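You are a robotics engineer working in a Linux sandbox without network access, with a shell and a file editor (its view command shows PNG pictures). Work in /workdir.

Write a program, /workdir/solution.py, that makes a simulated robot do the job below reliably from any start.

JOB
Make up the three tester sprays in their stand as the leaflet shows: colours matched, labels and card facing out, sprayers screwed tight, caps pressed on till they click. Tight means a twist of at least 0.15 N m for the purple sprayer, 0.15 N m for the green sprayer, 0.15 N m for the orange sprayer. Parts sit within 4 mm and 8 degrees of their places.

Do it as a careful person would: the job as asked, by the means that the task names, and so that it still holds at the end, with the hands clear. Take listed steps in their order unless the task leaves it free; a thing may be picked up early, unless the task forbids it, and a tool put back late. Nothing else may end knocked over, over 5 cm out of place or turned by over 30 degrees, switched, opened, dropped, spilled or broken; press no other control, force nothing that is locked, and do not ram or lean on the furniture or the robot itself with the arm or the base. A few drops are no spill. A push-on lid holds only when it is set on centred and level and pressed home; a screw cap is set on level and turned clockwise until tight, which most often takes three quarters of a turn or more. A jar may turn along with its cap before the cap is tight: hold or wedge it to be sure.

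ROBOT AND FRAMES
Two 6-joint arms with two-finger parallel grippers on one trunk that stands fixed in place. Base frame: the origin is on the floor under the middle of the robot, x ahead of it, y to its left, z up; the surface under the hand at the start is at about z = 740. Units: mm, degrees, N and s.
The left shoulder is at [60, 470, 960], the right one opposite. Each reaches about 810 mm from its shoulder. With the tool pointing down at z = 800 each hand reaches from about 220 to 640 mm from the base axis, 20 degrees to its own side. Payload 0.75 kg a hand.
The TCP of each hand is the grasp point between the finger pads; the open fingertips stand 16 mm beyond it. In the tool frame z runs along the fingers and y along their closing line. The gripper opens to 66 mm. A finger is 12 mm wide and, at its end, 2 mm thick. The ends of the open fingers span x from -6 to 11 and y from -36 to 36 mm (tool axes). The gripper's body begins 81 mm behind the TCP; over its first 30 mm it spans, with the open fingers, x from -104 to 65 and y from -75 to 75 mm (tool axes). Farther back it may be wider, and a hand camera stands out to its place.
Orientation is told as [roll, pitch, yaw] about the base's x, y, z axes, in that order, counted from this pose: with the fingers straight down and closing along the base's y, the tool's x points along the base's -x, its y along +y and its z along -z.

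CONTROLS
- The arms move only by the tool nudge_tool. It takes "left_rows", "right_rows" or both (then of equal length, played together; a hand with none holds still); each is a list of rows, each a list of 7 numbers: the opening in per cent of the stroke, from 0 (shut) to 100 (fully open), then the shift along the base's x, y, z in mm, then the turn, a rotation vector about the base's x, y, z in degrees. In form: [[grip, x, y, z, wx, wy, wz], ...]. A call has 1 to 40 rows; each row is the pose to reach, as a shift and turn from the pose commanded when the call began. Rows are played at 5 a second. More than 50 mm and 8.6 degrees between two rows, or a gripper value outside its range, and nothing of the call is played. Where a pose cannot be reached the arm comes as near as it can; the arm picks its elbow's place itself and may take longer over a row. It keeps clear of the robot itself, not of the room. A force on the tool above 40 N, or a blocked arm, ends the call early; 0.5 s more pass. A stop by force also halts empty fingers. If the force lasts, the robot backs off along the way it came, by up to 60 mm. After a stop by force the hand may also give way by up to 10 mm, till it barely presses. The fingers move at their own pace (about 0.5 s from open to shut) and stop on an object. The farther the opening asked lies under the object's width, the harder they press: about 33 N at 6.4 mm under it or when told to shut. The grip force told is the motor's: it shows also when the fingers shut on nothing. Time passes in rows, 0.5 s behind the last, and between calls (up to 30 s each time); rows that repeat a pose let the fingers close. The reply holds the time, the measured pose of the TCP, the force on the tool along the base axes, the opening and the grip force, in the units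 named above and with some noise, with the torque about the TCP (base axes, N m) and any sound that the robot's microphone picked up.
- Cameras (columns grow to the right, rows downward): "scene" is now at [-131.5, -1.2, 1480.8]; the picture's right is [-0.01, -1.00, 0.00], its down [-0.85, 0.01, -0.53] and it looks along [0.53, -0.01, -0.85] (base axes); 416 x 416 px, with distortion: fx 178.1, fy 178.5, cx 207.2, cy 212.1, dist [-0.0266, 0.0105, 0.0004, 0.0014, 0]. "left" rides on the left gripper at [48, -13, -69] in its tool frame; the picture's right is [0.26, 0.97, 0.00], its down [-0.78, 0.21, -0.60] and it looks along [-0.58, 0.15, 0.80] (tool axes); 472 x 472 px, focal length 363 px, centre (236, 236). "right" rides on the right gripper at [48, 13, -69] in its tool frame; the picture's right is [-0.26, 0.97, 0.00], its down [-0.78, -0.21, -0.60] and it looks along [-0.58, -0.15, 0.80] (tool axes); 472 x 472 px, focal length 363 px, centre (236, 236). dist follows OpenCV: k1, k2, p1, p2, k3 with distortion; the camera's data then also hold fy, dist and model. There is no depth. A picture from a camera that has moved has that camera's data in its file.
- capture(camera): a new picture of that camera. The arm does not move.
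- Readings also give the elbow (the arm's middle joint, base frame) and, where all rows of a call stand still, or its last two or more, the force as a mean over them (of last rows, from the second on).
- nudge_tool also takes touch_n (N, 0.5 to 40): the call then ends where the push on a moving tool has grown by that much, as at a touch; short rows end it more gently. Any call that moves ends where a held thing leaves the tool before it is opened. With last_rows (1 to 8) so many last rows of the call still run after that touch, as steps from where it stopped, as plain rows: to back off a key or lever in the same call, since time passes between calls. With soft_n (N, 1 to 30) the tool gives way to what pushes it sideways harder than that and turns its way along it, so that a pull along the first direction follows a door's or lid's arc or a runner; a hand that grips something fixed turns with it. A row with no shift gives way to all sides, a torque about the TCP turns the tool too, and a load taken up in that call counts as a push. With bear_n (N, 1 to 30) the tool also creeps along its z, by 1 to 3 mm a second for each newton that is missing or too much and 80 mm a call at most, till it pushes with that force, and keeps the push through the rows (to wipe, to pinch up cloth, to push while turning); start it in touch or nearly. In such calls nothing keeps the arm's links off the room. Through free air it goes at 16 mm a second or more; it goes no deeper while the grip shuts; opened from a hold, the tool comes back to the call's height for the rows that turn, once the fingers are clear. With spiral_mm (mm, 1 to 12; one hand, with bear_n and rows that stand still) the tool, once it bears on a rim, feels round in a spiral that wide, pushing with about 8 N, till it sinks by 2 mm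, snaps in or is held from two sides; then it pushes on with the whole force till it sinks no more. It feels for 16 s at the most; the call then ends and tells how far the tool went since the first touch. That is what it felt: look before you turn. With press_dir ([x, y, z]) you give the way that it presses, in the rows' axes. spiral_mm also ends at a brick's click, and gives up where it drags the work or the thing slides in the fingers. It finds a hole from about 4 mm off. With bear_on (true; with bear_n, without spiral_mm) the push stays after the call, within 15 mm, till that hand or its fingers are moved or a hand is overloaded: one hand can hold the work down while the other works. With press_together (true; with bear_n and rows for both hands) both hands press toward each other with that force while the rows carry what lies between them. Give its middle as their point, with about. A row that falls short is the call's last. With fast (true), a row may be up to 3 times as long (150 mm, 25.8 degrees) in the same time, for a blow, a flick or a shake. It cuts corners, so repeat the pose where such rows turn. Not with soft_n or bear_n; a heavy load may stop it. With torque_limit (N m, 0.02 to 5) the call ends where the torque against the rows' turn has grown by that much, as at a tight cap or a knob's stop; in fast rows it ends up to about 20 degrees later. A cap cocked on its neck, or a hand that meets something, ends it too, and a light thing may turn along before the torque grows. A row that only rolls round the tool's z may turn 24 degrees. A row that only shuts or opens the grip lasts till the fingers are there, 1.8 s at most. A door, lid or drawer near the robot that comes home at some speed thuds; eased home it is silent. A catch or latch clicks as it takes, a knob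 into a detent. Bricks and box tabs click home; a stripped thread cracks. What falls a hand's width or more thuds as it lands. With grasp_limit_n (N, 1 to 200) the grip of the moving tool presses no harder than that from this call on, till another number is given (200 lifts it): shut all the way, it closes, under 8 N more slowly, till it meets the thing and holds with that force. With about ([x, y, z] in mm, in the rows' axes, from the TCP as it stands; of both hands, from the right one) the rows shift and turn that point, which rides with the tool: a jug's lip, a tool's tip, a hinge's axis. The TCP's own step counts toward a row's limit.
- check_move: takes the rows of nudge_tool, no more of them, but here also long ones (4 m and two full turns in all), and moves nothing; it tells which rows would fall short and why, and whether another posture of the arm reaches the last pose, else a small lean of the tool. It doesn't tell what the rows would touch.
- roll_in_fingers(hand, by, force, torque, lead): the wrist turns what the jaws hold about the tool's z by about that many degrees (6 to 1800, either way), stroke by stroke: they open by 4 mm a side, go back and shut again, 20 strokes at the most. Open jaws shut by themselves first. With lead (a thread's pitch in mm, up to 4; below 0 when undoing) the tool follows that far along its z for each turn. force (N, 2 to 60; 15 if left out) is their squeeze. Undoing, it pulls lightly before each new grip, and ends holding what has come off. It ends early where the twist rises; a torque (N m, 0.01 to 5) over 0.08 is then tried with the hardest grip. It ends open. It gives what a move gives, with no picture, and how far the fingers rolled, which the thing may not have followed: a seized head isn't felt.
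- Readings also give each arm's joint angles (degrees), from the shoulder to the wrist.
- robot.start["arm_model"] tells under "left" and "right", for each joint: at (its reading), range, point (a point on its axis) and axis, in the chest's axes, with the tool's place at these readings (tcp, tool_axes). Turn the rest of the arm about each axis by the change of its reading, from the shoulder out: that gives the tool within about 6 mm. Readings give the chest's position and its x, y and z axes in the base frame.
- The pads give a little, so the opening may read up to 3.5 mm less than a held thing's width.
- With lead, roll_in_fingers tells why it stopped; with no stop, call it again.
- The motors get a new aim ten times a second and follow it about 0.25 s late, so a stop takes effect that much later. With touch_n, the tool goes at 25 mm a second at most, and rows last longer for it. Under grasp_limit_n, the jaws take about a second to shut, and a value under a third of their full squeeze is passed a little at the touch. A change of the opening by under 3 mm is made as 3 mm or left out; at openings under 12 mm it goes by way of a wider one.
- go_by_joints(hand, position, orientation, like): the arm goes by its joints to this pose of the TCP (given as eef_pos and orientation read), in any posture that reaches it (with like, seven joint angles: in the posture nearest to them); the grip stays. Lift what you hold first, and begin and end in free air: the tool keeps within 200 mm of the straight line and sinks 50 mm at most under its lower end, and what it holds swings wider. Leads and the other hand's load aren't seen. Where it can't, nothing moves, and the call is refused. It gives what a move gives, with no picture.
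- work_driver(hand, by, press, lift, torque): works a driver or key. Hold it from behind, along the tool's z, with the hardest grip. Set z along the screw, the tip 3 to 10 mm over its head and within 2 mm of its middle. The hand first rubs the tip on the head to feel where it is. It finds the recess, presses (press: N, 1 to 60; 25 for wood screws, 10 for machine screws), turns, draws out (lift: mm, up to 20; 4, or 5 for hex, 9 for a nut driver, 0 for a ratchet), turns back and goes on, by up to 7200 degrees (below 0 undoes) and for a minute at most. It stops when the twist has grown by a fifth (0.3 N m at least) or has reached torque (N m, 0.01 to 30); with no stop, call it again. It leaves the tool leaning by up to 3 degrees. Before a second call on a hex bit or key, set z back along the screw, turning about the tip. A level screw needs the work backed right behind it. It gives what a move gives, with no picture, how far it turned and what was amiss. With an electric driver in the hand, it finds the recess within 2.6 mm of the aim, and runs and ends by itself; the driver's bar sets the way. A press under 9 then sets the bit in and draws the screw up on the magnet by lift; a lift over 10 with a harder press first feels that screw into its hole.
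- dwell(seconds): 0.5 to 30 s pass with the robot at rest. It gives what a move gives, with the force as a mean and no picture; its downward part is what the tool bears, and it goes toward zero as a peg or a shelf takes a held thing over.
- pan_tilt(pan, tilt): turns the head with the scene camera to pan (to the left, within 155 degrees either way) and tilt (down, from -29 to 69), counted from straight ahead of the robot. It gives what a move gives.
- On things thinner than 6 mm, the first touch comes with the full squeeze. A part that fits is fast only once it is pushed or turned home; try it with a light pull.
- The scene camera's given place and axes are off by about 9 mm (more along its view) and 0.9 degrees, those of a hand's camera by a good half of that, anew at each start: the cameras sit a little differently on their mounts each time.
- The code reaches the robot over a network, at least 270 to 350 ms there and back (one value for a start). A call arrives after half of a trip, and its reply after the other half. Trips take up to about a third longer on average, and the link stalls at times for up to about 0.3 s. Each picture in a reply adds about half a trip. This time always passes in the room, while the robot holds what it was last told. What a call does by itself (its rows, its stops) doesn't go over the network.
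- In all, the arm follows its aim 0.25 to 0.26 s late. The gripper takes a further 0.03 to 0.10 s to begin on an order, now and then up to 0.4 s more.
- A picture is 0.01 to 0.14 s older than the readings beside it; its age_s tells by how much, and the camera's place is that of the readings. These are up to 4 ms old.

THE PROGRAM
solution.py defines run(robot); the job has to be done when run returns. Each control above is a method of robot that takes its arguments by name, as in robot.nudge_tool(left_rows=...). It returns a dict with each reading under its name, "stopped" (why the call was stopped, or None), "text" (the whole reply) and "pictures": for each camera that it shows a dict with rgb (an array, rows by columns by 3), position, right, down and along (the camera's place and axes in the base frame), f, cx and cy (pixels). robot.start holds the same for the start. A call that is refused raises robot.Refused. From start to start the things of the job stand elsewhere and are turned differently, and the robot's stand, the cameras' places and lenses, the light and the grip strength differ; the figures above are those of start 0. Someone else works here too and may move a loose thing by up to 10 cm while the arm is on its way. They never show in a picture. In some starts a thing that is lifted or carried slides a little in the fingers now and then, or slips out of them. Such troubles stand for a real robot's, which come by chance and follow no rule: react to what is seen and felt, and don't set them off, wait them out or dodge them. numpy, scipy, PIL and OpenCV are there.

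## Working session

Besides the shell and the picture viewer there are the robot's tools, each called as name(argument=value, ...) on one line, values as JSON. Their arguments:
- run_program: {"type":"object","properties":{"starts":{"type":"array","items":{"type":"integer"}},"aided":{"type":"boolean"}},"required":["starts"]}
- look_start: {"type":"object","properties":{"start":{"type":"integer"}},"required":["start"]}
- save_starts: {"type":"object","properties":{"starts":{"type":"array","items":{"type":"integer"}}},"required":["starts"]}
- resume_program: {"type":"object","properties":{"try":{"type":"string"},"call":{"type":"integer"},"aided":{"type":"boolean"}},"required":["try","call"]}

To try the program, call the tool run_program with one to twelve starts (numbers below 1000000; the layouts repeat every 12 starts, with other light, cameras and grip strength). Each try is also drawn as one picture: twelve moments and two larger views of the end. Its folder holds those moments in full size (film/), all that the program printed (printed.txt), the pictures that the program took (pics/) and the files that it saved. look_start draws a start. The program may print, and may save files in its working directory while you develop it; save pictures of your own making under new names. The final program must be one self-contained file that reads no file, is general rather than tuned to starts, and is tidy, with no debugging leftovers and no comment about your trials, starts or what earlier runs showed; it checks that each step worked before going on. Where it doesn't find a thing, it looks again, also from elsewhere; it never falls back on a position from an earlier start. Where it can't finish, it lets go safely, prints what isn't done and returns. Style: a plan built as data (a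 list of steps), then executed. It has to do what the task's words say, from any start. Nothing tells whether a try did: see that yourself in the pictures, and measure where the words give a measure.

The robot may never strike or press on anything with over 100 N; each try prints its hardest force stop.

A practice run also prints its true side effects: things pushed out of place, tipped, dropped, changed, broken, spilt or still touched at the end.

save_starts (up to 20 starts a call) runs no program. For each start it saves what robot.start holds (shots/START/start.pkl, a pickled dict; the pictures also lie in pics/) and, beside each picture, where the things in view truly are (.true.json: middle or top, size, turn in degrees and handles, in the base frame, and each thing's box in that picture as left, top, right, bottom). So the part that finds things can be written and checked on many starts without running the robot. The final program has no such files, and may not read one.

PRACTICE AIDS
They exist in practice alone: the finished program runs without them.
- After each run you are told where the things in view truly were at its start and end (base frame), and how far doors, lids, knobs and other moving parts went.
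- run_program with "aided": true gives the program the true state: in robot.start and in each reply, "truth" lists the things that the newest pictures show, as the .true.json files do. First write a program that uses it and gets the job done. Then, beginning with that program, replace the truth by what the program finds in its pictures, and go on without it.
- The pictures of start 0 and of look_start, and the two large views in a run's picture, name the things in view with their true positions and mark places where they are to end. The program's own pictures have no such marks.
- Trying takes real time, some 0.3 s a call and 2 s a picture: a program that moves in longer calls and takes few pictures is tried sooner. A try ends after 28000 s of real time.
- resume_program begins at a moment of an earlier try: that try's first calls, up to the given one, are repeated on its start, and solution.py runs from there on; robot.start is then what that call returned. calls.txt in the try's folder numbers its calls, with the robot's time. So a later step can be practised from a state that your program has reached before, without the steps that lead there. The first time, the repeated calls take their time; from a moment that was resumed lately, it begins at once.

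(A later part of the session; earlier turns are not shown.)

View /workdir/m2.png

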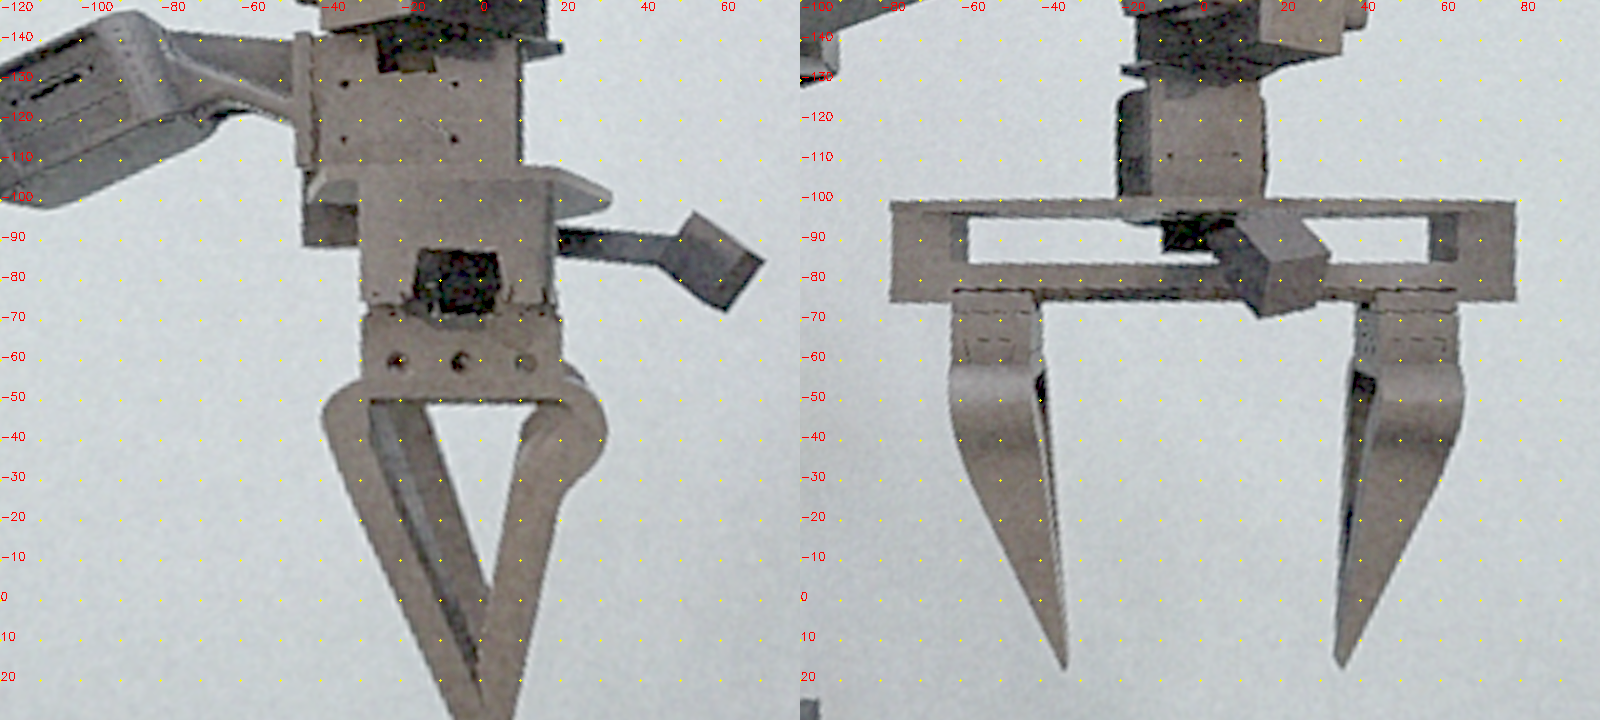

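```bash
cd /workdir && ls -la . src dev && wc -l src/* dev/*.py
```

```text
.:
total 5276
drwxr-xr-x  8 agent agent    4096 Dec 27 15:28 .
drwxr-xr-x 22 root  root     4096 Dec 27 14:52 ..
drwxr-xr-x  2 agent agent    4096 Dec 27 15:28 dev
-rw-r--r--  1 agent agent     483 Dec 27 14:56 lay.py
-rw-r--r--  1 agent agent 4294650 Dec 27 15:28 m.png
-rw-r--r--  1 agent agent 1039303 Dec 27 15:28 m2.png
-rw-r--r--  1 agent agent     602 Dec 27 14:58 mont.py
-rw-r--r--  1 agent agent    2802 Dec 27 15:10 o0.txt
-rw-r--r--  1 agent agent    2797 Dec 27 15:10 o8.txt
drwxr-xr-x  2 agent agent    4096 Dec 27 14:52 pics
drwxr-xr-x 13 agent agent    4096 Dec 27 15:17 runs
drwxr-xr-x 14 agent agent    4096 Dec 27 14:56 shots
-rw-r--r--  1 agent agent    7351 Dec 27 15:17 solution.py
drwxr-xr-x  2 agent agent    4096 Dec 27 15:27 src
drwxr-xr-x  3 agent agent    4096 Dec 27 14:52 start0
-rw-r--r--  1 agent agent     662 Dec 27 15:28 t.py

dev:
total 116
drwxr-xr-x 2 agent agent  4096 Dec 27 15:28 .
drwxr-xr-x 8 agent agent  4096 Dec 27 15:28 ..
-rw-r--r-- 1 agent agent   597 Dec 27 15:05 a1.py
-rw-r--r-- 1 agent agent  2618 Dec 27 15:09 a2.py
-rw-r--r-- 1 agent agent  1942 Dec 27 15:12 a3.py
-rw-r--r-- 1 agent agent   960 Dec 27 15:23 a4.py
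-rw-r--r-- 1 agent agent   500 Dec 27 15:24 a5.py
-rw-r--r-- 1 agent agent  1651 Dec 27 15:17 base.py
-rw-r--r-- 1 agent agent 28949 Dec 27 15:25 cal0.pkl
-rw-r--r-- 1 agent agent   881 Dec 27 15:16 cu.py
-rw-r--r-- 1 agent agent  5123 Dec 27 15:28 dim.pkl
-rw-r--r-- 1 agent agent  1201 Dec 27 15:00 e1.py
-rw-r--r-- 1 agent agent  1953 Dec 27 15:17 e2.py
-rw-r--r-- 1 agent agent   949 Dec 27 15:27 fitdim.py
-rw-r--r-- 1 agent agent  2909 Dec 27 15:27 fitdim2.py
-rw-r--r-- 1 agent agent  2206 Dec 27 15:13 kin.py
-rw-r--r-- 1 agent agent  1212 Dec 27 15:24 ld.py
-rw-r--r-- 1 agent agent  1615 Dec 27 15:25 ortho.py
-rw-r--r-- 1 agent agent  4019 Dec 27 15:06 sfm.py
-rw-r--r-- 1 agent agent  2666 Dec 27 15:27 shapes.py
-rw-r--r-- 1 agent agent   660 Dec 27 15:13 sv.py

src:
total 44
drwxr-xr-x 2 agent agent 4096 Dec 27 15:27 .
drwxr-xr-x 8 agent agent 4096 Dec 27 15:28 ..
-rw-r--r-- 1 agent agent 4901 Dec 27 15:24 a_kin.py
-rw-r--r-- 1 agent agent 4363 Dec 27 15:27 b1_shape.py
-rw-r--r-- 1 agent agent  181 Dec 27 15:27 b2_models.py
-rw-r--r-- 1 agent agent 6694 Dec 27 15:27 b3_view.py
-rw-r--r-- 1 agent agent 6230 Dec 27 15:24 c_calib.py
  166 src/a_kin.py
   91 src/b1_shape.py
    3 src/b2_models.py
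  146 src/b3_view.py
  130 src/c_calib.py
   12 dev/a1.py
   42 dev/a2.py
   30 dev/a3.py
   19 dev/a4.py
    7 dev/a5.py
   35 dev/base.py
    2 dev/cu.py
   29 dev/e1.py
   34 dev/e2.py
   14 dev/fitdim.py
   41 dev/fitdim2.py
   38 dev/kin.py
   25 dev/ld.py
   28 dev/ortho.py
   73 dev/sfm.py
   36 dev/shapes.py
    2 dev/sv.py
 1003 total
```

```bash
cd /workdir && cat src/a_kin.py src/b1_shape.py src/b2_models.py
```

```text
"""Makes up the three tester sprays in their stand.

Units are mm and degrees, in the base frame. Poses are 4 x 4 matrices.
"""
import itertools

import cv2
import numpy as np
from scipy import ndimage
from scipy.spatial import ConvexHull
from scipy.spatial.transform import Rotation

TABLE = 740.0
HANDS = ("left", "right")
COLOURS = ("purple", "green", "orange")
UP = np.array([0.0, 0.0, 1.0])


class Trouble(Exception):
    """A step did not work out."""


# ---------------------------------------------------------------- geometry

def turn_about(axis, angle):
    """Rotation matrices about base axis 0, 1 or 2, one for each angle."""
    angle = np.radians(angle)
    i, j = (axis + 1) % 3, (axis + 2) % 3
    R = np.zeros(np.shape(angle) + (3, 3))
    R[..., axis, axis] = 1
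    R[..., i, i] = R[..., j, j] = np.cos(angle)
    R[..., j, i] = np.sin(angle)
    R[..., i, j] = -R[..., j, i]
    return R


def rx(angle):
    return turn_about(0, angle)


def ry(angle):
    return turn_about(1, angle)


def rz(angle):
    return turn_about(2, angle)


def rot(vector):
    return Rotation.from_rotvec(vector, degrees=True).as_matrix()


def rotvec(R):
    return Rotation.from_matrix(R).as_rotvec(degrees=True)


def pose(p=(0, 0, 0), R=np.eye(3)):
    T = np.zeros(np.broadcast_shapes(np.shape(p)[:-1], np.shape(R)[:-2]) + (4, 4))
    T[..., :3, :3], T[..., :3, 3], T[..., 3, 3] = R, p, 1
    return T


def inv(T):
    return np.linalg.inv(T)


def carry(T, points):
    return np.asarray(points, float) @ np.swapaxes(T[..., :3, :3], -1, -2) + (
        T[..., None, :3, 3] if T.ndim > 2 else T[:3, 3])


def shifted(T, by):
    return pose(by) @ T


def nudged(T, twist):
    """T shifted, and turned about its own origin, along the outer axes."""
    return pose(T[:3, 3] + twist[:3], rot(twist[3:]) @ T[:3, :3])


def offset(T, origin):
    """The twist that nudges origin into T."""
    return np.r_[T[:3, 3] - origin[:3, 3], rotvec(T[:3, :3] @ origin[:3, :3].T)]


def norm(v):
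    return np.linalg.norm(v, axis=-1)


def unit(v):
    return np.asarray(v, float) / np.maximum(norm(v), 1e-9)[..., None]


def angle(a, b):
    return np.degrees(np.arccos(np.clip(np.sum(unit(a) * unit(b), -1), -1, 1)))


def heading(v):
    return np.degrees(np.arctan2(v[..., 1], v[..., 0]))


def wrap(a):
    return (a + 180) % 360 - 180


def along(axis):
    """The least rotation that takes z to this axis."""
    return rz(heading(axis)) @ ry(angle(axis, UP)) @ rz(-heading(axis))


# -------------------------------------------------------------- kinematics

SHOULDER = {"left": np.array([60.0, 470, 960]), "right": np.array([60.0, -470, 960])}
SIDE = {"left": -1, "right": 1}
UPPER_ARM, CRANK, FOREARM, HAND = 305.94, 11.31, 300.0, 199.8
JOINT_LOW = np.array([-150.0, -90, 24, -165, 10, -170])
JOINT_HIGH = np.array([150.0, 67, 165, 165, 121, 170])
MOUNT = {h: pose([48, 12.5 * s, -69.6], Rotation.from_matrix(np.transpose(
    [[-.256 * s, .9667, 0], [-.7753, -.2052 * s, -.5973], [-.5774, -.153 * s, .802]])).as_matrix())
    for h, s in SIDE.items()}


def links(hand, q):
    """Elbow, wrist and tool pose at the joint angles q."""
    waist, shoulder, elbow, roll, pitch, spin = np.moveaxis(np.asarray(q, float), -1, 0)
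    e = SHOULDER[hand] + (rz(waist) @ ry(shoulder + CRANK))[..., 2] * UPPER_ARM
    forearm = rz(waist) @ ry(shoulder + elbow)
    w = e + forearm[..., 2] * FOREARM
    R = forearm @ rz(roll) @ ry(pitch) @ rz(spin)
    return e, w, pose(w + R[..., 2] * HAND, R)


def forward(hand, q):
    return links(hand, q)[2]


def inverse(hand, T):
    """Joint angles for tool poses; out of reach, the elbow comes out straight."""
    w = T[..., :3, 3] - T[..., :3, 2] * HAND - SHOULDER[hand]
    d = norm(w)
    u, v = (np.degrees(np.arccos(np.clip((a * a + d * d - b * b) / (2 * a * d), -1, 1)))
            for a, b in ((UPPER_ARM, FOREARM), (FOREARM, UPPER_ARM)))
    waist, shoulder, elbow = heading(w), angle(w, UP) - u - CRANK, u + v + CRANK
    M = np.swapaxes(rz(waist) @ ry(shoulder + elbow), -1, -2) @ T[..., :3, :3]
    spin = np.degrees(np.arctan2(M[..., 2, 1], -M[..., 2, 0]))
    return np.stack([waist, shoulder, elbow, heading(M[..., 2]), angle(M[..., 2], UP), spin], -1)


def leeway(q):
    """Degrees left to the nearest joint limit."""
    return np.minimum(q - JOINT_LOW, JOINT_HIGH - q).min(-1)


def jacobian(hand, q):
    """Tool twist (mm, degrees) for one degree of each joint."""
    T = forward(hand, q)
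    return np.array([offset(M, T) for M in forward(hand, q + 0.01 * np.eye(6))]).T / 0.01


def aim_camera(hand, eye, target, spin):
    """The tool pose whose camera looks from eye at target."""
    ahead = unit(np.subtract(target, eye))
    out = rz(heading(np.subtract(eye, SHOULDER[hand])) + spin)[:, 0]
    down = unit(out - ahead * (out @ ahead))
    return pose(eye, np.transpose([np.cross(down, ahead), down, ahead])) @ inv(MOUNT[hand])


# ------------------------------------------------------------------ shapes

GREY, RED = 3, 4    # picture channels after those of the three colours


class Shape:
    """Convex solids, and the edges that a picture shows of them."""
    FACES = 20

    def __init__(self):
        self.hulls, self.planes, self.limbs = [], np.zeros((0, self.FACES, 4)), []
        self.edges = np.zeros((0, 7))    # point, direction, channel

    def solid(self, corners):
        hull = ConvexHull(corners)
        planes = np.unique(hull.equations.round(4), axis=0)
        self.planes = np.r_[self.planes, [np.resize(planes, (self.FACES, 4))]]
        self.hulls.append(np.asarray(corners, float))
        self.middles = np.array([(h.min(0) + h.max(0)) / 2 for h in self.hulls])
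        self.radii = np.array([norm(h - m).max() for h, m in zip(self.hulls, self.middles)])

    def line(self, a, b, channel=GREY):
        a, b = np.array(a, float), np.array(b, float)
        n = max(2, round(norm(b - a) / 5))
        points = a + (b - a) * np.linspace(0.5 / n, 1 - 0.5 / n, n)[:, None]
        self.edges = np.r_[self.edges, np.c_[points, np.tile([*unit(b - a), channel], (n, 1))]]

    def loop(self, corners, channel=GREY):
        for a, b in zip(corners, np.roll(corners, 1, axis=0)):
            self.line(a, b, channel)

    def ring(self, radius, z, channel=GREY, at=(0, 0), n=28):
        R = rz(np.arange(n) * 360 / n)
        self.edges = np.r_[self.edges, np.c_[R[..., 0] * radius + [*at, z], R[..., 1], np.full(n, channel)]]

    def patch(self, x, ys, zs, channel):
        self.loop([(x, ys[0], zs[0]), (x, ys[1], zs[0]), (x, ys[1], zs[1]), (x, ys[0], zs[1])], channel)

    def box(self, xs, ys, zs, edges="top sides"):
        self.solid(list(itertools.product(xs, ys, zs)))
        corners = [(xs[0], ys[0]), (xs[1], ys[0]), (xs[1], ys[1]), (xs[0], ys[1])]
        for word, z in (("foot", zs[0]), ("top", zs[1])):
            if word in edges:
                self.loop([(*c, z) for c in corners])
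        if "sides" in edges:
            for c in corners:
                self.line((*c, zs[0]), (*c, zs[1]))

    def cylinder(self, radius, zs, channel=GREY, rims=(0, 1)):
        around = rz(np.arange(16) * 22.5)[..., 0] * radius
        self.solid(np.concatenate([around + z * UP for z in zs]))
        self.limbs.append((0, 0, radius, *zs, channel))
        for k in rims:
            self.ring(radius, zs[k], channel)

    def outline(self, eye):
        """The edges with the limbs of the round sides, as seen from eye."""
        edges = [self.edges]
        for x, y, radius, low, high, channel in self.limbs:
            to_eye = eye - [x, y, 0]
            swing = np.degrees(np.arccos(min(1, radius / max(norm(to_eye[:2]), 1e-6))))
            n = max(3, round((high - low) / 3))
            for side in (-swing, swing):
                edge = np.tile([*(rz(heading(to_eye) + side)[:, 0] * radius + [x, y, 0]), 0, 0, 1, channel], (n, 1))
                edge[:, 2] = np.linspace(low, high, n + 2)[1:-1]
                edges.append(edge)
        return np.concatenate(edges)

    def hides(self, points, eye, grow=-0.25):
        """Which of the points the solids hide from eye."""
        ray = eye - points
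        share = np.clip(np.einsum("nsi,ni->ns", self.middles - points[:, None], ray) / norm(ray)[:, None] ** 2, 0, 1)
        n, s = np.nonzero(norm(points[:, None] + share[..., None] * ray[:, None] - self.middles) < self.radii + max(grow, 0))
        planes = self.planes[s]
        start = np.einsum("kfi,ki->kf", planes[..., :3], points[n]) + planes[..., 3] - grow
        slope = np.einsum("kfi,ki->kf", planes[..., :3], ray[n]) + 1e-9
        enter = np.where(slope < 0, -start / slope, 0).max(1, initial=0)
        leave = np.where(slope > 0, -start / slope, 1).min(1, initial=1)
        hidden = np.zeros(len(points), bool)
        hidden[n[enter < leave]] = True
        return hidden

    def distance(self, points, within):
        """How far the points are from the solids at least; not told beyond within."""
        n, s = np.nonzero(norm(points[:, None] - self.middles) < self.radii + within)
        apart = np.full(len(points), float(within))
        planes = self.planes[s]
        np.minimum.at(apart, n, (np.einsum("kfi,ki->kf", planes[..., :3], points[n]) + planes[..., 3]).max(1, initial=-99))
        return apart

FINGER={}
for s_ in(-1,1):
    FINGER[s_]=Shape();FINGER[s_].solid([(x,s_*y,z) for x,y,z in[(-5,0,16),(5,0,16),(-5,2,16),(5,2,16),(-18,0,-60),(30,0,-60),(-18,18,-60),(30,18,-60)]])
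```

```bash
cd /workdir && cat src/b3_view.py src/c_calib.py dev/ld.py dev/shapes.py dev/sv.py
```

```text
# ---------------------------------------------------------------- pictures

class View:
    """A picture of a hand camera, with the pose that the arm read for it."""

    def __init__(self, hand, picture, gap):
        self.hand, self.gap, self.rgb = hand, gap, picture["rgb"]
        self.f, self.centre = picture["f"], np.array([picture["cx"], picture["cy"]]) - 0.5
        axes = np.transpose([picture["right"], picture["down"], picture["along"]])
        self.T = pose(picture["position"], Rotation.from_matrix(axes).as_matrix())
        self.tool = self.T @ inv(MOUNT[hand])
        self.q = inverse(hand, self.tool)
        self.channels, self.hues = split_colours(self.rgb)

    @property
    def eye(self):
        return self.T[:3, 3]

    def project(self, points):
        c = (points - self.eye) @ self.T[:3, :3]
        return c[..., :2] / np.maximum(c[..., 2:], 1e-3) * self.f + self.centre

    def rays(self, pixels):
        flat = (np.asarray(pixels, float) - self.centre) / self.f
        return unit(np.concatenate([flat, np.ones_like(flat[..., :1])], -1) @ self.T[:3, :3].T)

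    def frames(self, pixels, margin=4):
        return ((pixels > margin) & (pixels < np.array(self.rgb.shape[1::-1]) - 1 - margin)).all(-1)

    def shows(self, points, bodies):
        """Which points are in the picture, and hidden neither by the bodies nor by the fingers."""
        shown = self.frames(self.project(points))
        for body in bodies:
            back = inv(body.T)
            shown[shown] = ~body.shape.hides(carry(back, points[shown]), carry(back, self.eye))
        for side in (-1, 1):
            back = inv(self.tool @ pose([0, side * self.gap / 2, 0]))
            shown[shown] = ~FINGER[side].hides(carry(back, points[shown]), carry(back, self.eye), 1.0)
        return shown

    def sample(self, pixels, channel):
        return ndimage.map_coordinates(self.channels[channel], [pixels[..., 1], pixels[..., 0]], order=1, mode="nearest")


def split_colours(rgb):
    """Channels purple, green, orange, grey, red in units of the table's brightness; and a map of hues."""
    smooth = cv2.GaussianBlur(rgb.astype(np.float32), (0, 0), 0.7)
    light = smooth.mean(2)
    pale = smooth[(light > np.percentile(light, 60)) & (np.ptp(smooth, axis=2) < 0.45 * light)]
    white = np.median(pale, axis=0) if len(pale) else np.full(3, light.max())
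    r, g, b = np.moveaxis(smooth / white, 2, 0)
    grey = np.sqrt((r + g + b) / 3 + 0.02) * 1.6
    channels = np.array([1.6 * (b - g), 1.6 * (g - b), r - b, grey, 1.2 * (r - g)], np.float32)
    hue, purity, value = np.moveaxis(cv2.cvtColor(np.dstack([r, g, b]).astype(np.float32), cv2.COLOR_RGB2HSV), 2, 0)
    hues = np.full(light.shape, GREY, np.uint8)
    for channel, middle, spread, least in ((0, 266, 24, 0.27), (1, 102, 25, 0.33), (2, 26, 12, 0.48), (RED, 358, 12, 0.5)):
        hues[(abs(wrap(hue - middle)) < spread) & (purity > least) & (purity * value > 0.1)] = channel
    return channels, hues


class Body:
    """A thing with a shape and a pose."""

    def __init__(self, kind, colour, T, shape=None):
        self.kind, self.colour, self.T = kind, colour, T
        self.shape = shape or SHAPES[kind, colour]

    def __str__(self):
        return self.kind if self.colour is None else f"{COLOURS[self.colour]} {self.kind}"

    @property
    def p(self):
        return self.T[:3, 3]

    @property
    def axis(self):
        return self.T[:3, 2]

    def at(self, T):
        return Body(self.kind, self.colour, T, self.shape)


class Edges:
    """A body's edges in one view, matched with the steps that the picture has near them."""

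    def __init__(self, body, view, others):
        self.body, self.view = body, view
        edges = body.shape.outline(carry(inv(body.T), view.eye))
        self.shown = view.shows(carry(body.T, edges[:, :3]), [body] + [b for b in others if b is not body])
        self.local = edges[self.shown]

    def locate(self):
        """Places the edges in the picture."""
        view, T = self.view, self.body.T
        self.local = self.body.shape.outline(carry(inv(T), view.eye))[self.shown]
        self.points = carry(T, self.local[:, :3])
        self.pixels = view.project(self.points)
        self.tangent = unit(view.project(self.points + 0.1 * self.local[:, 3:6] @ T[:3, :3].T) - self.pixels)
        self.normal = self.tangent[:, ::-1] * [1, -1]

    def steps(self, reach):
        """How steep the picture is across each edge, within reach pixels to either side."""
        self.locate()
        self.across = np.arange(-reach - 1, reach + 1.01, 0.5)
        grid = (self.pixels[:, None, None] + self.across[:, None, None] * self.normal[:, None, None]
                + np.array([-1.5, 0, 1.5])[:, None] * self.tangent[:, None, None])
        profile = np.zeros(grid.shape[:2])
        for channel in np.unique(self.local[:, 6]):
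            rows = self.local[:, 6] == channel
            profile[rows] = self.view.sample(grid[rows], int(channel)).mean(2)
        self.across = self.across[2:-2]
        return abs(profile[:, 4:] - profile[:, :-4])

    def match(self, reach):
        steep = self.steps(reach + 1)
        peak = (steep[:, 1:-1] >= steep[:, :-2]) & (steep[:, 1:-1] > steep[:, 2:])
        worth = peak * np.minimum(steep[:, 1:-1], 0.25) * np.exp(-(self.across[1:-1] / (0.8 * reach)) ** 2)
        rows, k = np.arange(len(steep)), worth.argmax(1) + 1
        before, top, after = (steep[rows, k + d] for d in (-1, 0, 1))
        place = self.across[k] + 0.25 * np.clip((after - before) / np.maximum(2 * top - before - after, 1e-6), -1, 1)
        self.found = self.pixels + place[:, None] * self.normal
        self.trust = peak.any(1) * np.clip((top - 0.025) / 0.12, 0, 1)

    def misses(self):
        """Pixels between the edges and their matches, and their change with a twist of the body."""
        self.locate()
        view = self.view
        c = (self.points - view.eye) @ view.T[:3, :3]
        slope = np.c_[self.normal, -np.sum(self.normal * c[:, :2], 1) / c[:, 2]] @ view.T[:3, :3].T * view.f / c[:, 2:]
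        return np.sum((self.pixels - self.found) * self.normal, 1), slope

    def twist_rows(self, slope, origin):
        return np.c_[slope, np.radians(np.cross(self.points - origin, slope))]


def robust(miss, scale):
    return 1 / (1 + (miss / scale) ** 2) ** 2


def draw(view,bodies,k=2):
    im=cv2.resize((255*np.clip(view.rgb/190.,0,1)**.7).astype(np.uint8),None,fx=k,fy=k,interpolation=cv2.INTER_CUBIC)
    for b in bodies:
        e=Edges(b,view,bodies);e.locate()
        for p in e.pixels: cv2.circle(im,(int((p[0]+.5)*k*8-4),int((p[1]+.5)*k*8-4)),7,(0,255,255),-1,cv2.LINE_AA,3)
    return im[::-1,::-1]

# ------------------------------------------------------------- calibration

class Calibration:
    """For each arm, six joint offsets and the twist of the camera on its mount."""
    SPREAD = np.array([1.0, 1, 1, 2.5, 2.5, 2.5, 4, 4, 4, 0.6, 0.6, 0.6] * 2)

    def __init__(self):
        self.x = np.zeros(24)
        self.mean, self.info = np.zeros(24), np.diag(self.SPREAD ** -2)

    @staticmethod
    def slot(hand):
        return slice(12 * HANDS.index(hand), 12 * HANDS.index(hand) + 12)

    def joints(self, hand):
        return self.x[self.slot(hand)][:6]

    def mount(self, hand):
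        return nudged(MOUNT[hand], self.x[self.slot(hand)][6:])

    def place(self, view):
        """Gives a view its true poses; returns d(camera twist) / d(parameters)."""
        q = view.q + self.joints(view.hand)
        view.tool = forward(view.hand, q)
        view.T = view.tool @ self.mount(view.hand)
        J = np.zeros((6, 24))
        part = J[:, self.slot(view.hand)]
        moved = forward(view.hand, q + 0.01 * np.eye(6)) @ self.mount(view.hand)
        part[:, :6] = np.array([offset(M, view.T) for M in moved]).T / 0.01
        part[:3, 6:9] = part[3:, 9:] = view.tool[:3, :3]
        return J

    def from_features(self, views):
        """Bundle adjustment over the image features that several views share."""
        found = [features(v) for v in views]
        for gate, ratio, scale in ((0.25, 0.75, 30.0), (0.008, 0.85, 2.0)):
            for v in views:
                self.place(v)
            tracks = link_features(views, found, gate, ratio)
            if len(tracks) < 30:
                raise Trouble("too few features to calibrate the cameras")
            info = self.adjust(views, found, tracks, scale)
        self.mean, self.info = self.x.copy(), info

    def adjust(self, views, found, tracks, scale):
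        which = np.array([i for t in tracks for i, _ in t])
        track = np.array([n for n, t in enumerate(tracks) for _ in t])
        seen = np.array([found[i][0][k] for t in tracks for i, k in t])

        def by_track(values):
            total = np.zeros((len(tracks),) + values.shape[1:])
            np.add.at(total, track, values)
            return total

        T = np.array([v.T for v in views])[which]
        rays = unit(np.einsum("nij,nj->ni", T[:, :3, :3], np.c_[seen, np.ones(len(seen))]))
        across = np.eye(3) - rays[:, :, None] * rays[:, None, :]
        X = np.linalg.solve(by_track(across) + 1e-6 * np.eye(3), by_track(across @ T[:, :3, 3:]))[..., 0]
        for step in range(22):
            J_view = np.array([self.place(v) for v in views])[which]
            T = np.array([v.T for v in views])[which]
            arm = X[track] - T[:, :3, 3]
            c = np.einsum("nji,nj->ni", T[:, :3, :3], arm)
            depth = np.maximum(c[:, 2:], 50)
            miss = (c[:, :2] / depth - seen) * views[0].f
            weight = (c[:, 2] > 50) / (1 + (norm(miss) / max(0.6, scale * 0.7 ** step)) ** 2)
            J_point = np.concatenate([np.tile(np.eye(2), (len(c), 1, 1)), -(c[:, :2] / depth)[..., None]], 2)
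            J_point = J_point @ T[:, :3, :3].transpose(0, 2, 1) * views[0].f / depth[..., None]
            J_arm = np.concatenate([-J_point, np.radians(np.cross(J_point, arm[:, None]))], 2) @ J_view
            Wp, Wa = (J.transpose(0, 2, 1) * weight[:, None, None] for J in (J_point, J_arm))
            own = np.linalg.inv(by_track(Wp @ J_point) + 1e-4 * np.eye(3))
            mixed, pull = by_track(Wa @ J_point), by_track(Wp @ miss[..., None])
            H = (Wa @ J_arm).sum(0) - (mixed @ own @ mixed.transpose(0, 2, 1)).sum(0) + self.info
            g = ((Wa @ miss[..., None]).sum(0) - (mixed @ own @ pull).sum(0))[:, 0]
            change = -np.linalg.solve(H, g + self.info @ (self.x - self.mean))
            self.x += change
            X -= (own @ (pull + mixed.transpose(0, 2, 1) @ change[:, None]))[..., 0]
        self.cloud = X[by_track(norm(miss) < 1.0) >= 3]
        return H


def features(view):
    """Feature places on the plane at unit depth, with their descriptors."""
    grey = cv2.cvtColor(view.rgb, cv2.COLOR_RGB2GRAY)
    grey = np.clip(grey * (210 / np.percentile(grey, 92)), 0, 255).astype(np.uint8)
    mask = (ndimage.maximum_filter(grey, 11) > 70).astype(np.uint8)
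    sift = cv2.SIFT_create(nfeatures=900, contrastThreshold=0.02, enable_precise_upscale=True)
    keys, words = sift.detectAndCompute(grey, mask)
    if words is None:
        return np.zeros((0, 2)), np.zeros((0, 128))
    return (np.array([k.pt for k in keys]) - view.centre) / view.f, np.sqrt(words / words.sum(1, keepdims=True))


def link_features(views, found, gate, ratio):
    """Tracks of matching features whose rays pass within gate (radians) of each other."""
    rays = [unit(np.c_[p, np.ones(len(p))] @ v.T[:3, :3].T) for v, (p, _) in zip(views, found)]
    parent = {}

    def root(a):
        while parent.setdefault(a, a) != a:
            a = parent[a]
        return a

    for i, j in itertools.combinations(range(len(views)), 2):
        if min(len(rays[i]), len(rays[j])) < 10:
            continue
        base = unit(views[j].T[:3, 3] - views[i].T[:3, 3])
        apart = np.sqrt(np.maximum(2 - 2 * found[i][1] @ found[j][1].T, 0))
        best = apart.argmin(1)
        first, second = np.partition(apart, 1, axis=1)[:, :2].T
        a, b = rays[i], rays[j][best]
        good = (first < ratio * second) & (apart.argmin(0)[best] == np.arange(len(best)))
        good &= (abs(np.sum(unit(np.cross(base, a)) * b, 1)) < gate) & ((a - b) @ base > 0.03)
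        good &= norm(found[i][0] - found[j][0][best]) > 0.01
        k = np.flatnonzero(good)
        if gate > 0.05:
            if len(k) < 10:
                continue
            agree = cv2.findEssentialMat(found[i][0][k], found[j][0][best[k]], np.eye(3), cv2.RANSAC, 0.999, 0.003)[1]
            if agree is None or agree.sum() < max(9, 0.5 * len(k)):
                continue
            k = k[agree.ravel() > 0]
        for m in k:
            parent[root((i, m))] = root((j, best[m]))
    tracks = {}
    for a in list(parent):
        tracks.setdefault(root(a), []).append(a)
    return [t for t in tracks.values() if len({i for i, _ in t}) == len(t)]

import glob,json,pickle,os,sys,time
os.environ.setdefault('OMP_NUM_THREADS','1')
from PIL import Image
for _f in sorted(glob.glob('/workdir/src/*.py')): exec(compile(open(_f).read(),_f,'exec'))
np.set_printoptions(precision=2,suppress=True,linewidth=200)
if 'View' not in globals():
  class View:
    def __init__(s,hand,pic,gap=66):
        s.hand=hand;s.rgb=pic['rgb'];s.f=pic['f'];s.centre=np.array([pic['cx'],pic['cy']])-.5
        s.T=pose(pic['position'],Rotation.from_matrix(np.transpose([pic['right'],pic['down'],pic['along']])).as_matrix())
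        s.q=inverse(hand,s.T@inv(MOUNT[hand]))
def loadpic(f):
    p=json.load(open(f[:-4]+'.json'));p['rgb']=np.array(Image.open(f).convert('RGB'));return p
def loadviews(run,skip0=True):
    V=[]
    for f in sorted(glob.glob(run+'/pics/*.png'),key=lambda f:int(os.path.basename(f).split('_')[0])):
        h=f[:-4].split('_')[-1]
        if h=='scene' or (skip0 and '/000_' in f): continue
        v=View(h,loadpic(f),66);v.name=os.path.basename(f)[:-4];V.append(v)
    return V
def truth(s):
    T={}
    for c in ['scene','left','right']:
        for t in json.load(open(f'/workdir/shots/{s}/pics/000_{c}.true.json'))['things']: T[t['name']]=t
    return T
DIM=dict(px0=-36,px1=59,py=113.5,pz=5,tabx=10.5,tabw=11,taby=138,tabz=2.5,rivy=127,rivr=4.5,rivz=5,po=25,pi=22,pt=27.5,pitch=75,
 wx0=39.5,wx1=57,wy=59.5,wz=87,sx0=42.5,sx1=57,sy=56,sz=102,sw=3,swy=3,ly=21,lz0=9,lz1=24,
 fx=13,fy=56,fz=4,gx=6,gy=54,gz=20,gw=3,
 lrx=80,lry=15,lrz=22,lrr=8.5,lrp=60,hrx=80,hry=20,hrz=60,hrr=4,hrp=60,
 bw=20.3,br=6,bz0=4,bz1=66,nr=12,nz0=75,nz1=92,mr=9.3,bly=16,blz0=24,blz1=60,
 cr=7.5,cf=10.7,cz0=36.5,cz1=44,
 sr=15.4,sz1=24,si=12.7,fr=10.5,fz1=31,hr=8,hz1=46,tr=2,tz=-55,
 kr=13,kz=25,
 dy=50,dz0=25,dz1=54)
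def shapes(d):
    g=type('G',(),d);S={}
    s=S['stand']=Shape();s.box((g.px0,g.px1),(-g.py,g.py),(0,g.pz),'top foot')
    for k in(-1,1):
        s.box((g.tabx-g.tabw,g.tabx+g.tabw),(k*g.py,k*g.taby),(0,g.tabz),'top');s.ring(g.rivr,g.rivz,at=(g.tabx,k*g.rivy),n=12)
    for c,y in enumerate((g.pitch,0,-g.pitch)):
        for k in(-1,1):
            s.box((k*g.pi,k*g.po),(y-g.po,y+g.po),(g.pz,g.pt),'');s.box((-g.po,g.po),(y+k*g.pi,y+k*g.po),(g.pz,g.pt),'')
        for h in(g.pi,g.po): s.loop([(-h,y-h,g.pt),(h,y-h,g.pt),(h,y+h,g.pt),(-h,y+h,g.pt)])
        s.patch(-g.po-.1,(y-g.ly,y+g.ly),(g.lz0,g.lz1),c)
    s.box((g.wx0,g.wx1),(-g.wy,g.wy),(g.pz,g.wz));s.box((g.sx0,g.sx1),(-g.sy,g.sy),(g.wz,g.sz))
    s.loop([(g.sx0+g.sw,-g.sy+g.swy,g.sz),(g.sx1-g.sw,-g.sy+g.swy,g.sz),(g.sx1-g.sw,g.sy-g.swy,g.sz),(g.sx0+g.sw,g.sy-g.swy,g.sz)])
    s=S['foot']=Shape();s.box((-g.fx,g.fx),(-g.fy,g.fy),(0,g.fz),'top foot');s.box((-g.gx,g.gx),(-g.gy,g.gy),(g.fz,g.gz))
    s.loop([(a*(g.gx-g.gw),b*(g.gy-g.gw),g.gz) for a,b in((-1,-1),(1,-1),(1,1),(-1,1))])
    for n,x,y,z,r,p in(('low',g.lrx,g.lry,g.lrz,g.lrr,g.lrp),('high',g.hrx,g.hry,g.hrz,g.hrr,g.hrp)):
        s=S[n]=Shape();s.box((-x,x),(-y,y),(0,z))
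        for k in(-1,0,1): s.ring(r,z,at=(k*p,0),n=16)
    for c in range(3):
        s=S['bottle',c]=Shape();i=g.bw-g.br
        s.solid([(*(rz(a+b)[:2,0]*g.br+rz(a)[:2,:2]@[i,i]),z) for a in(0,90,180,270) for b in(0,30,60,90) for z in(0,g.bz1+3)])
        for a in(0,90,180,270): s.limbs.append((*(rz(a)[:2,:2]@[i,i]),g.br,g.bz0,g.bz1,GREY))
        s.cylinder(g.nr,(g.nz0,g.nz1),rims=(1,));s.ring(g.mr,g.nz1);s.patch(-g.bw-.1,(-g.bly,g.bly),(g.blz0,g.blz1),c)
        s=S['cartridge',c]=Shape();s.cylinder(g.cr,(0,g.cz0),c,(0,));s.cylinder(g.cf,(g.cz0,g.cz1),c)
        s=S['sprayer',c]=Shape();s.cylinder(g.sr,(0,g.sz1),c);s.cylinder(g.fr,(g.sz1,g.fz1),rims=(1,));s.cylinder(g.hr,(g.fz1,g.hz1),rims=(1,));s.cylinder(g.tr,(g.tz,0),rims=())
        s=S['cap',c]=Shape();s.cylinder(g.kr,(0,g.kz),c)
    s=S['card']=Shape();s.box((-.5,.5),(-g.dy,g.dy),(0,55),'');s.patch(-.6,(-g.dy,g.dy),(g.dz0,g.dz1),RED)
    return S
SURVEY={'right':[((300,-380,1080),(470,-380,740),0),((260,-160,1060),(400,-160,740),-20),((300,-70,1030),(520,-40,760),-35),((420,-150,1040),(700,-100,800),-20),((470,-330,1080),(640,-200,780),25),((470,-440,1060),(620,-430,740),20),((560,-420,1060),(560,-150,760),85),((650,-260,1040),(620,-220,740),150),((600,-90,1040),(570,-60,740),-150),((430,-200,1040),(390,-120,740),-140)],
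'left':[((280,220,1100),(450,200,760),0),((240,50,1060),(390,0,740),20),((330,70,1040),(560,-60,760),35),((420,130,1060),(700,-20,800),20),((460,230,1110),(660,170,760),25),((510,330,1110),(520,90,760),-60),((640,170,1050),(600,130,740),-150),((520,60,1040),(460,40,740),150)]}
```

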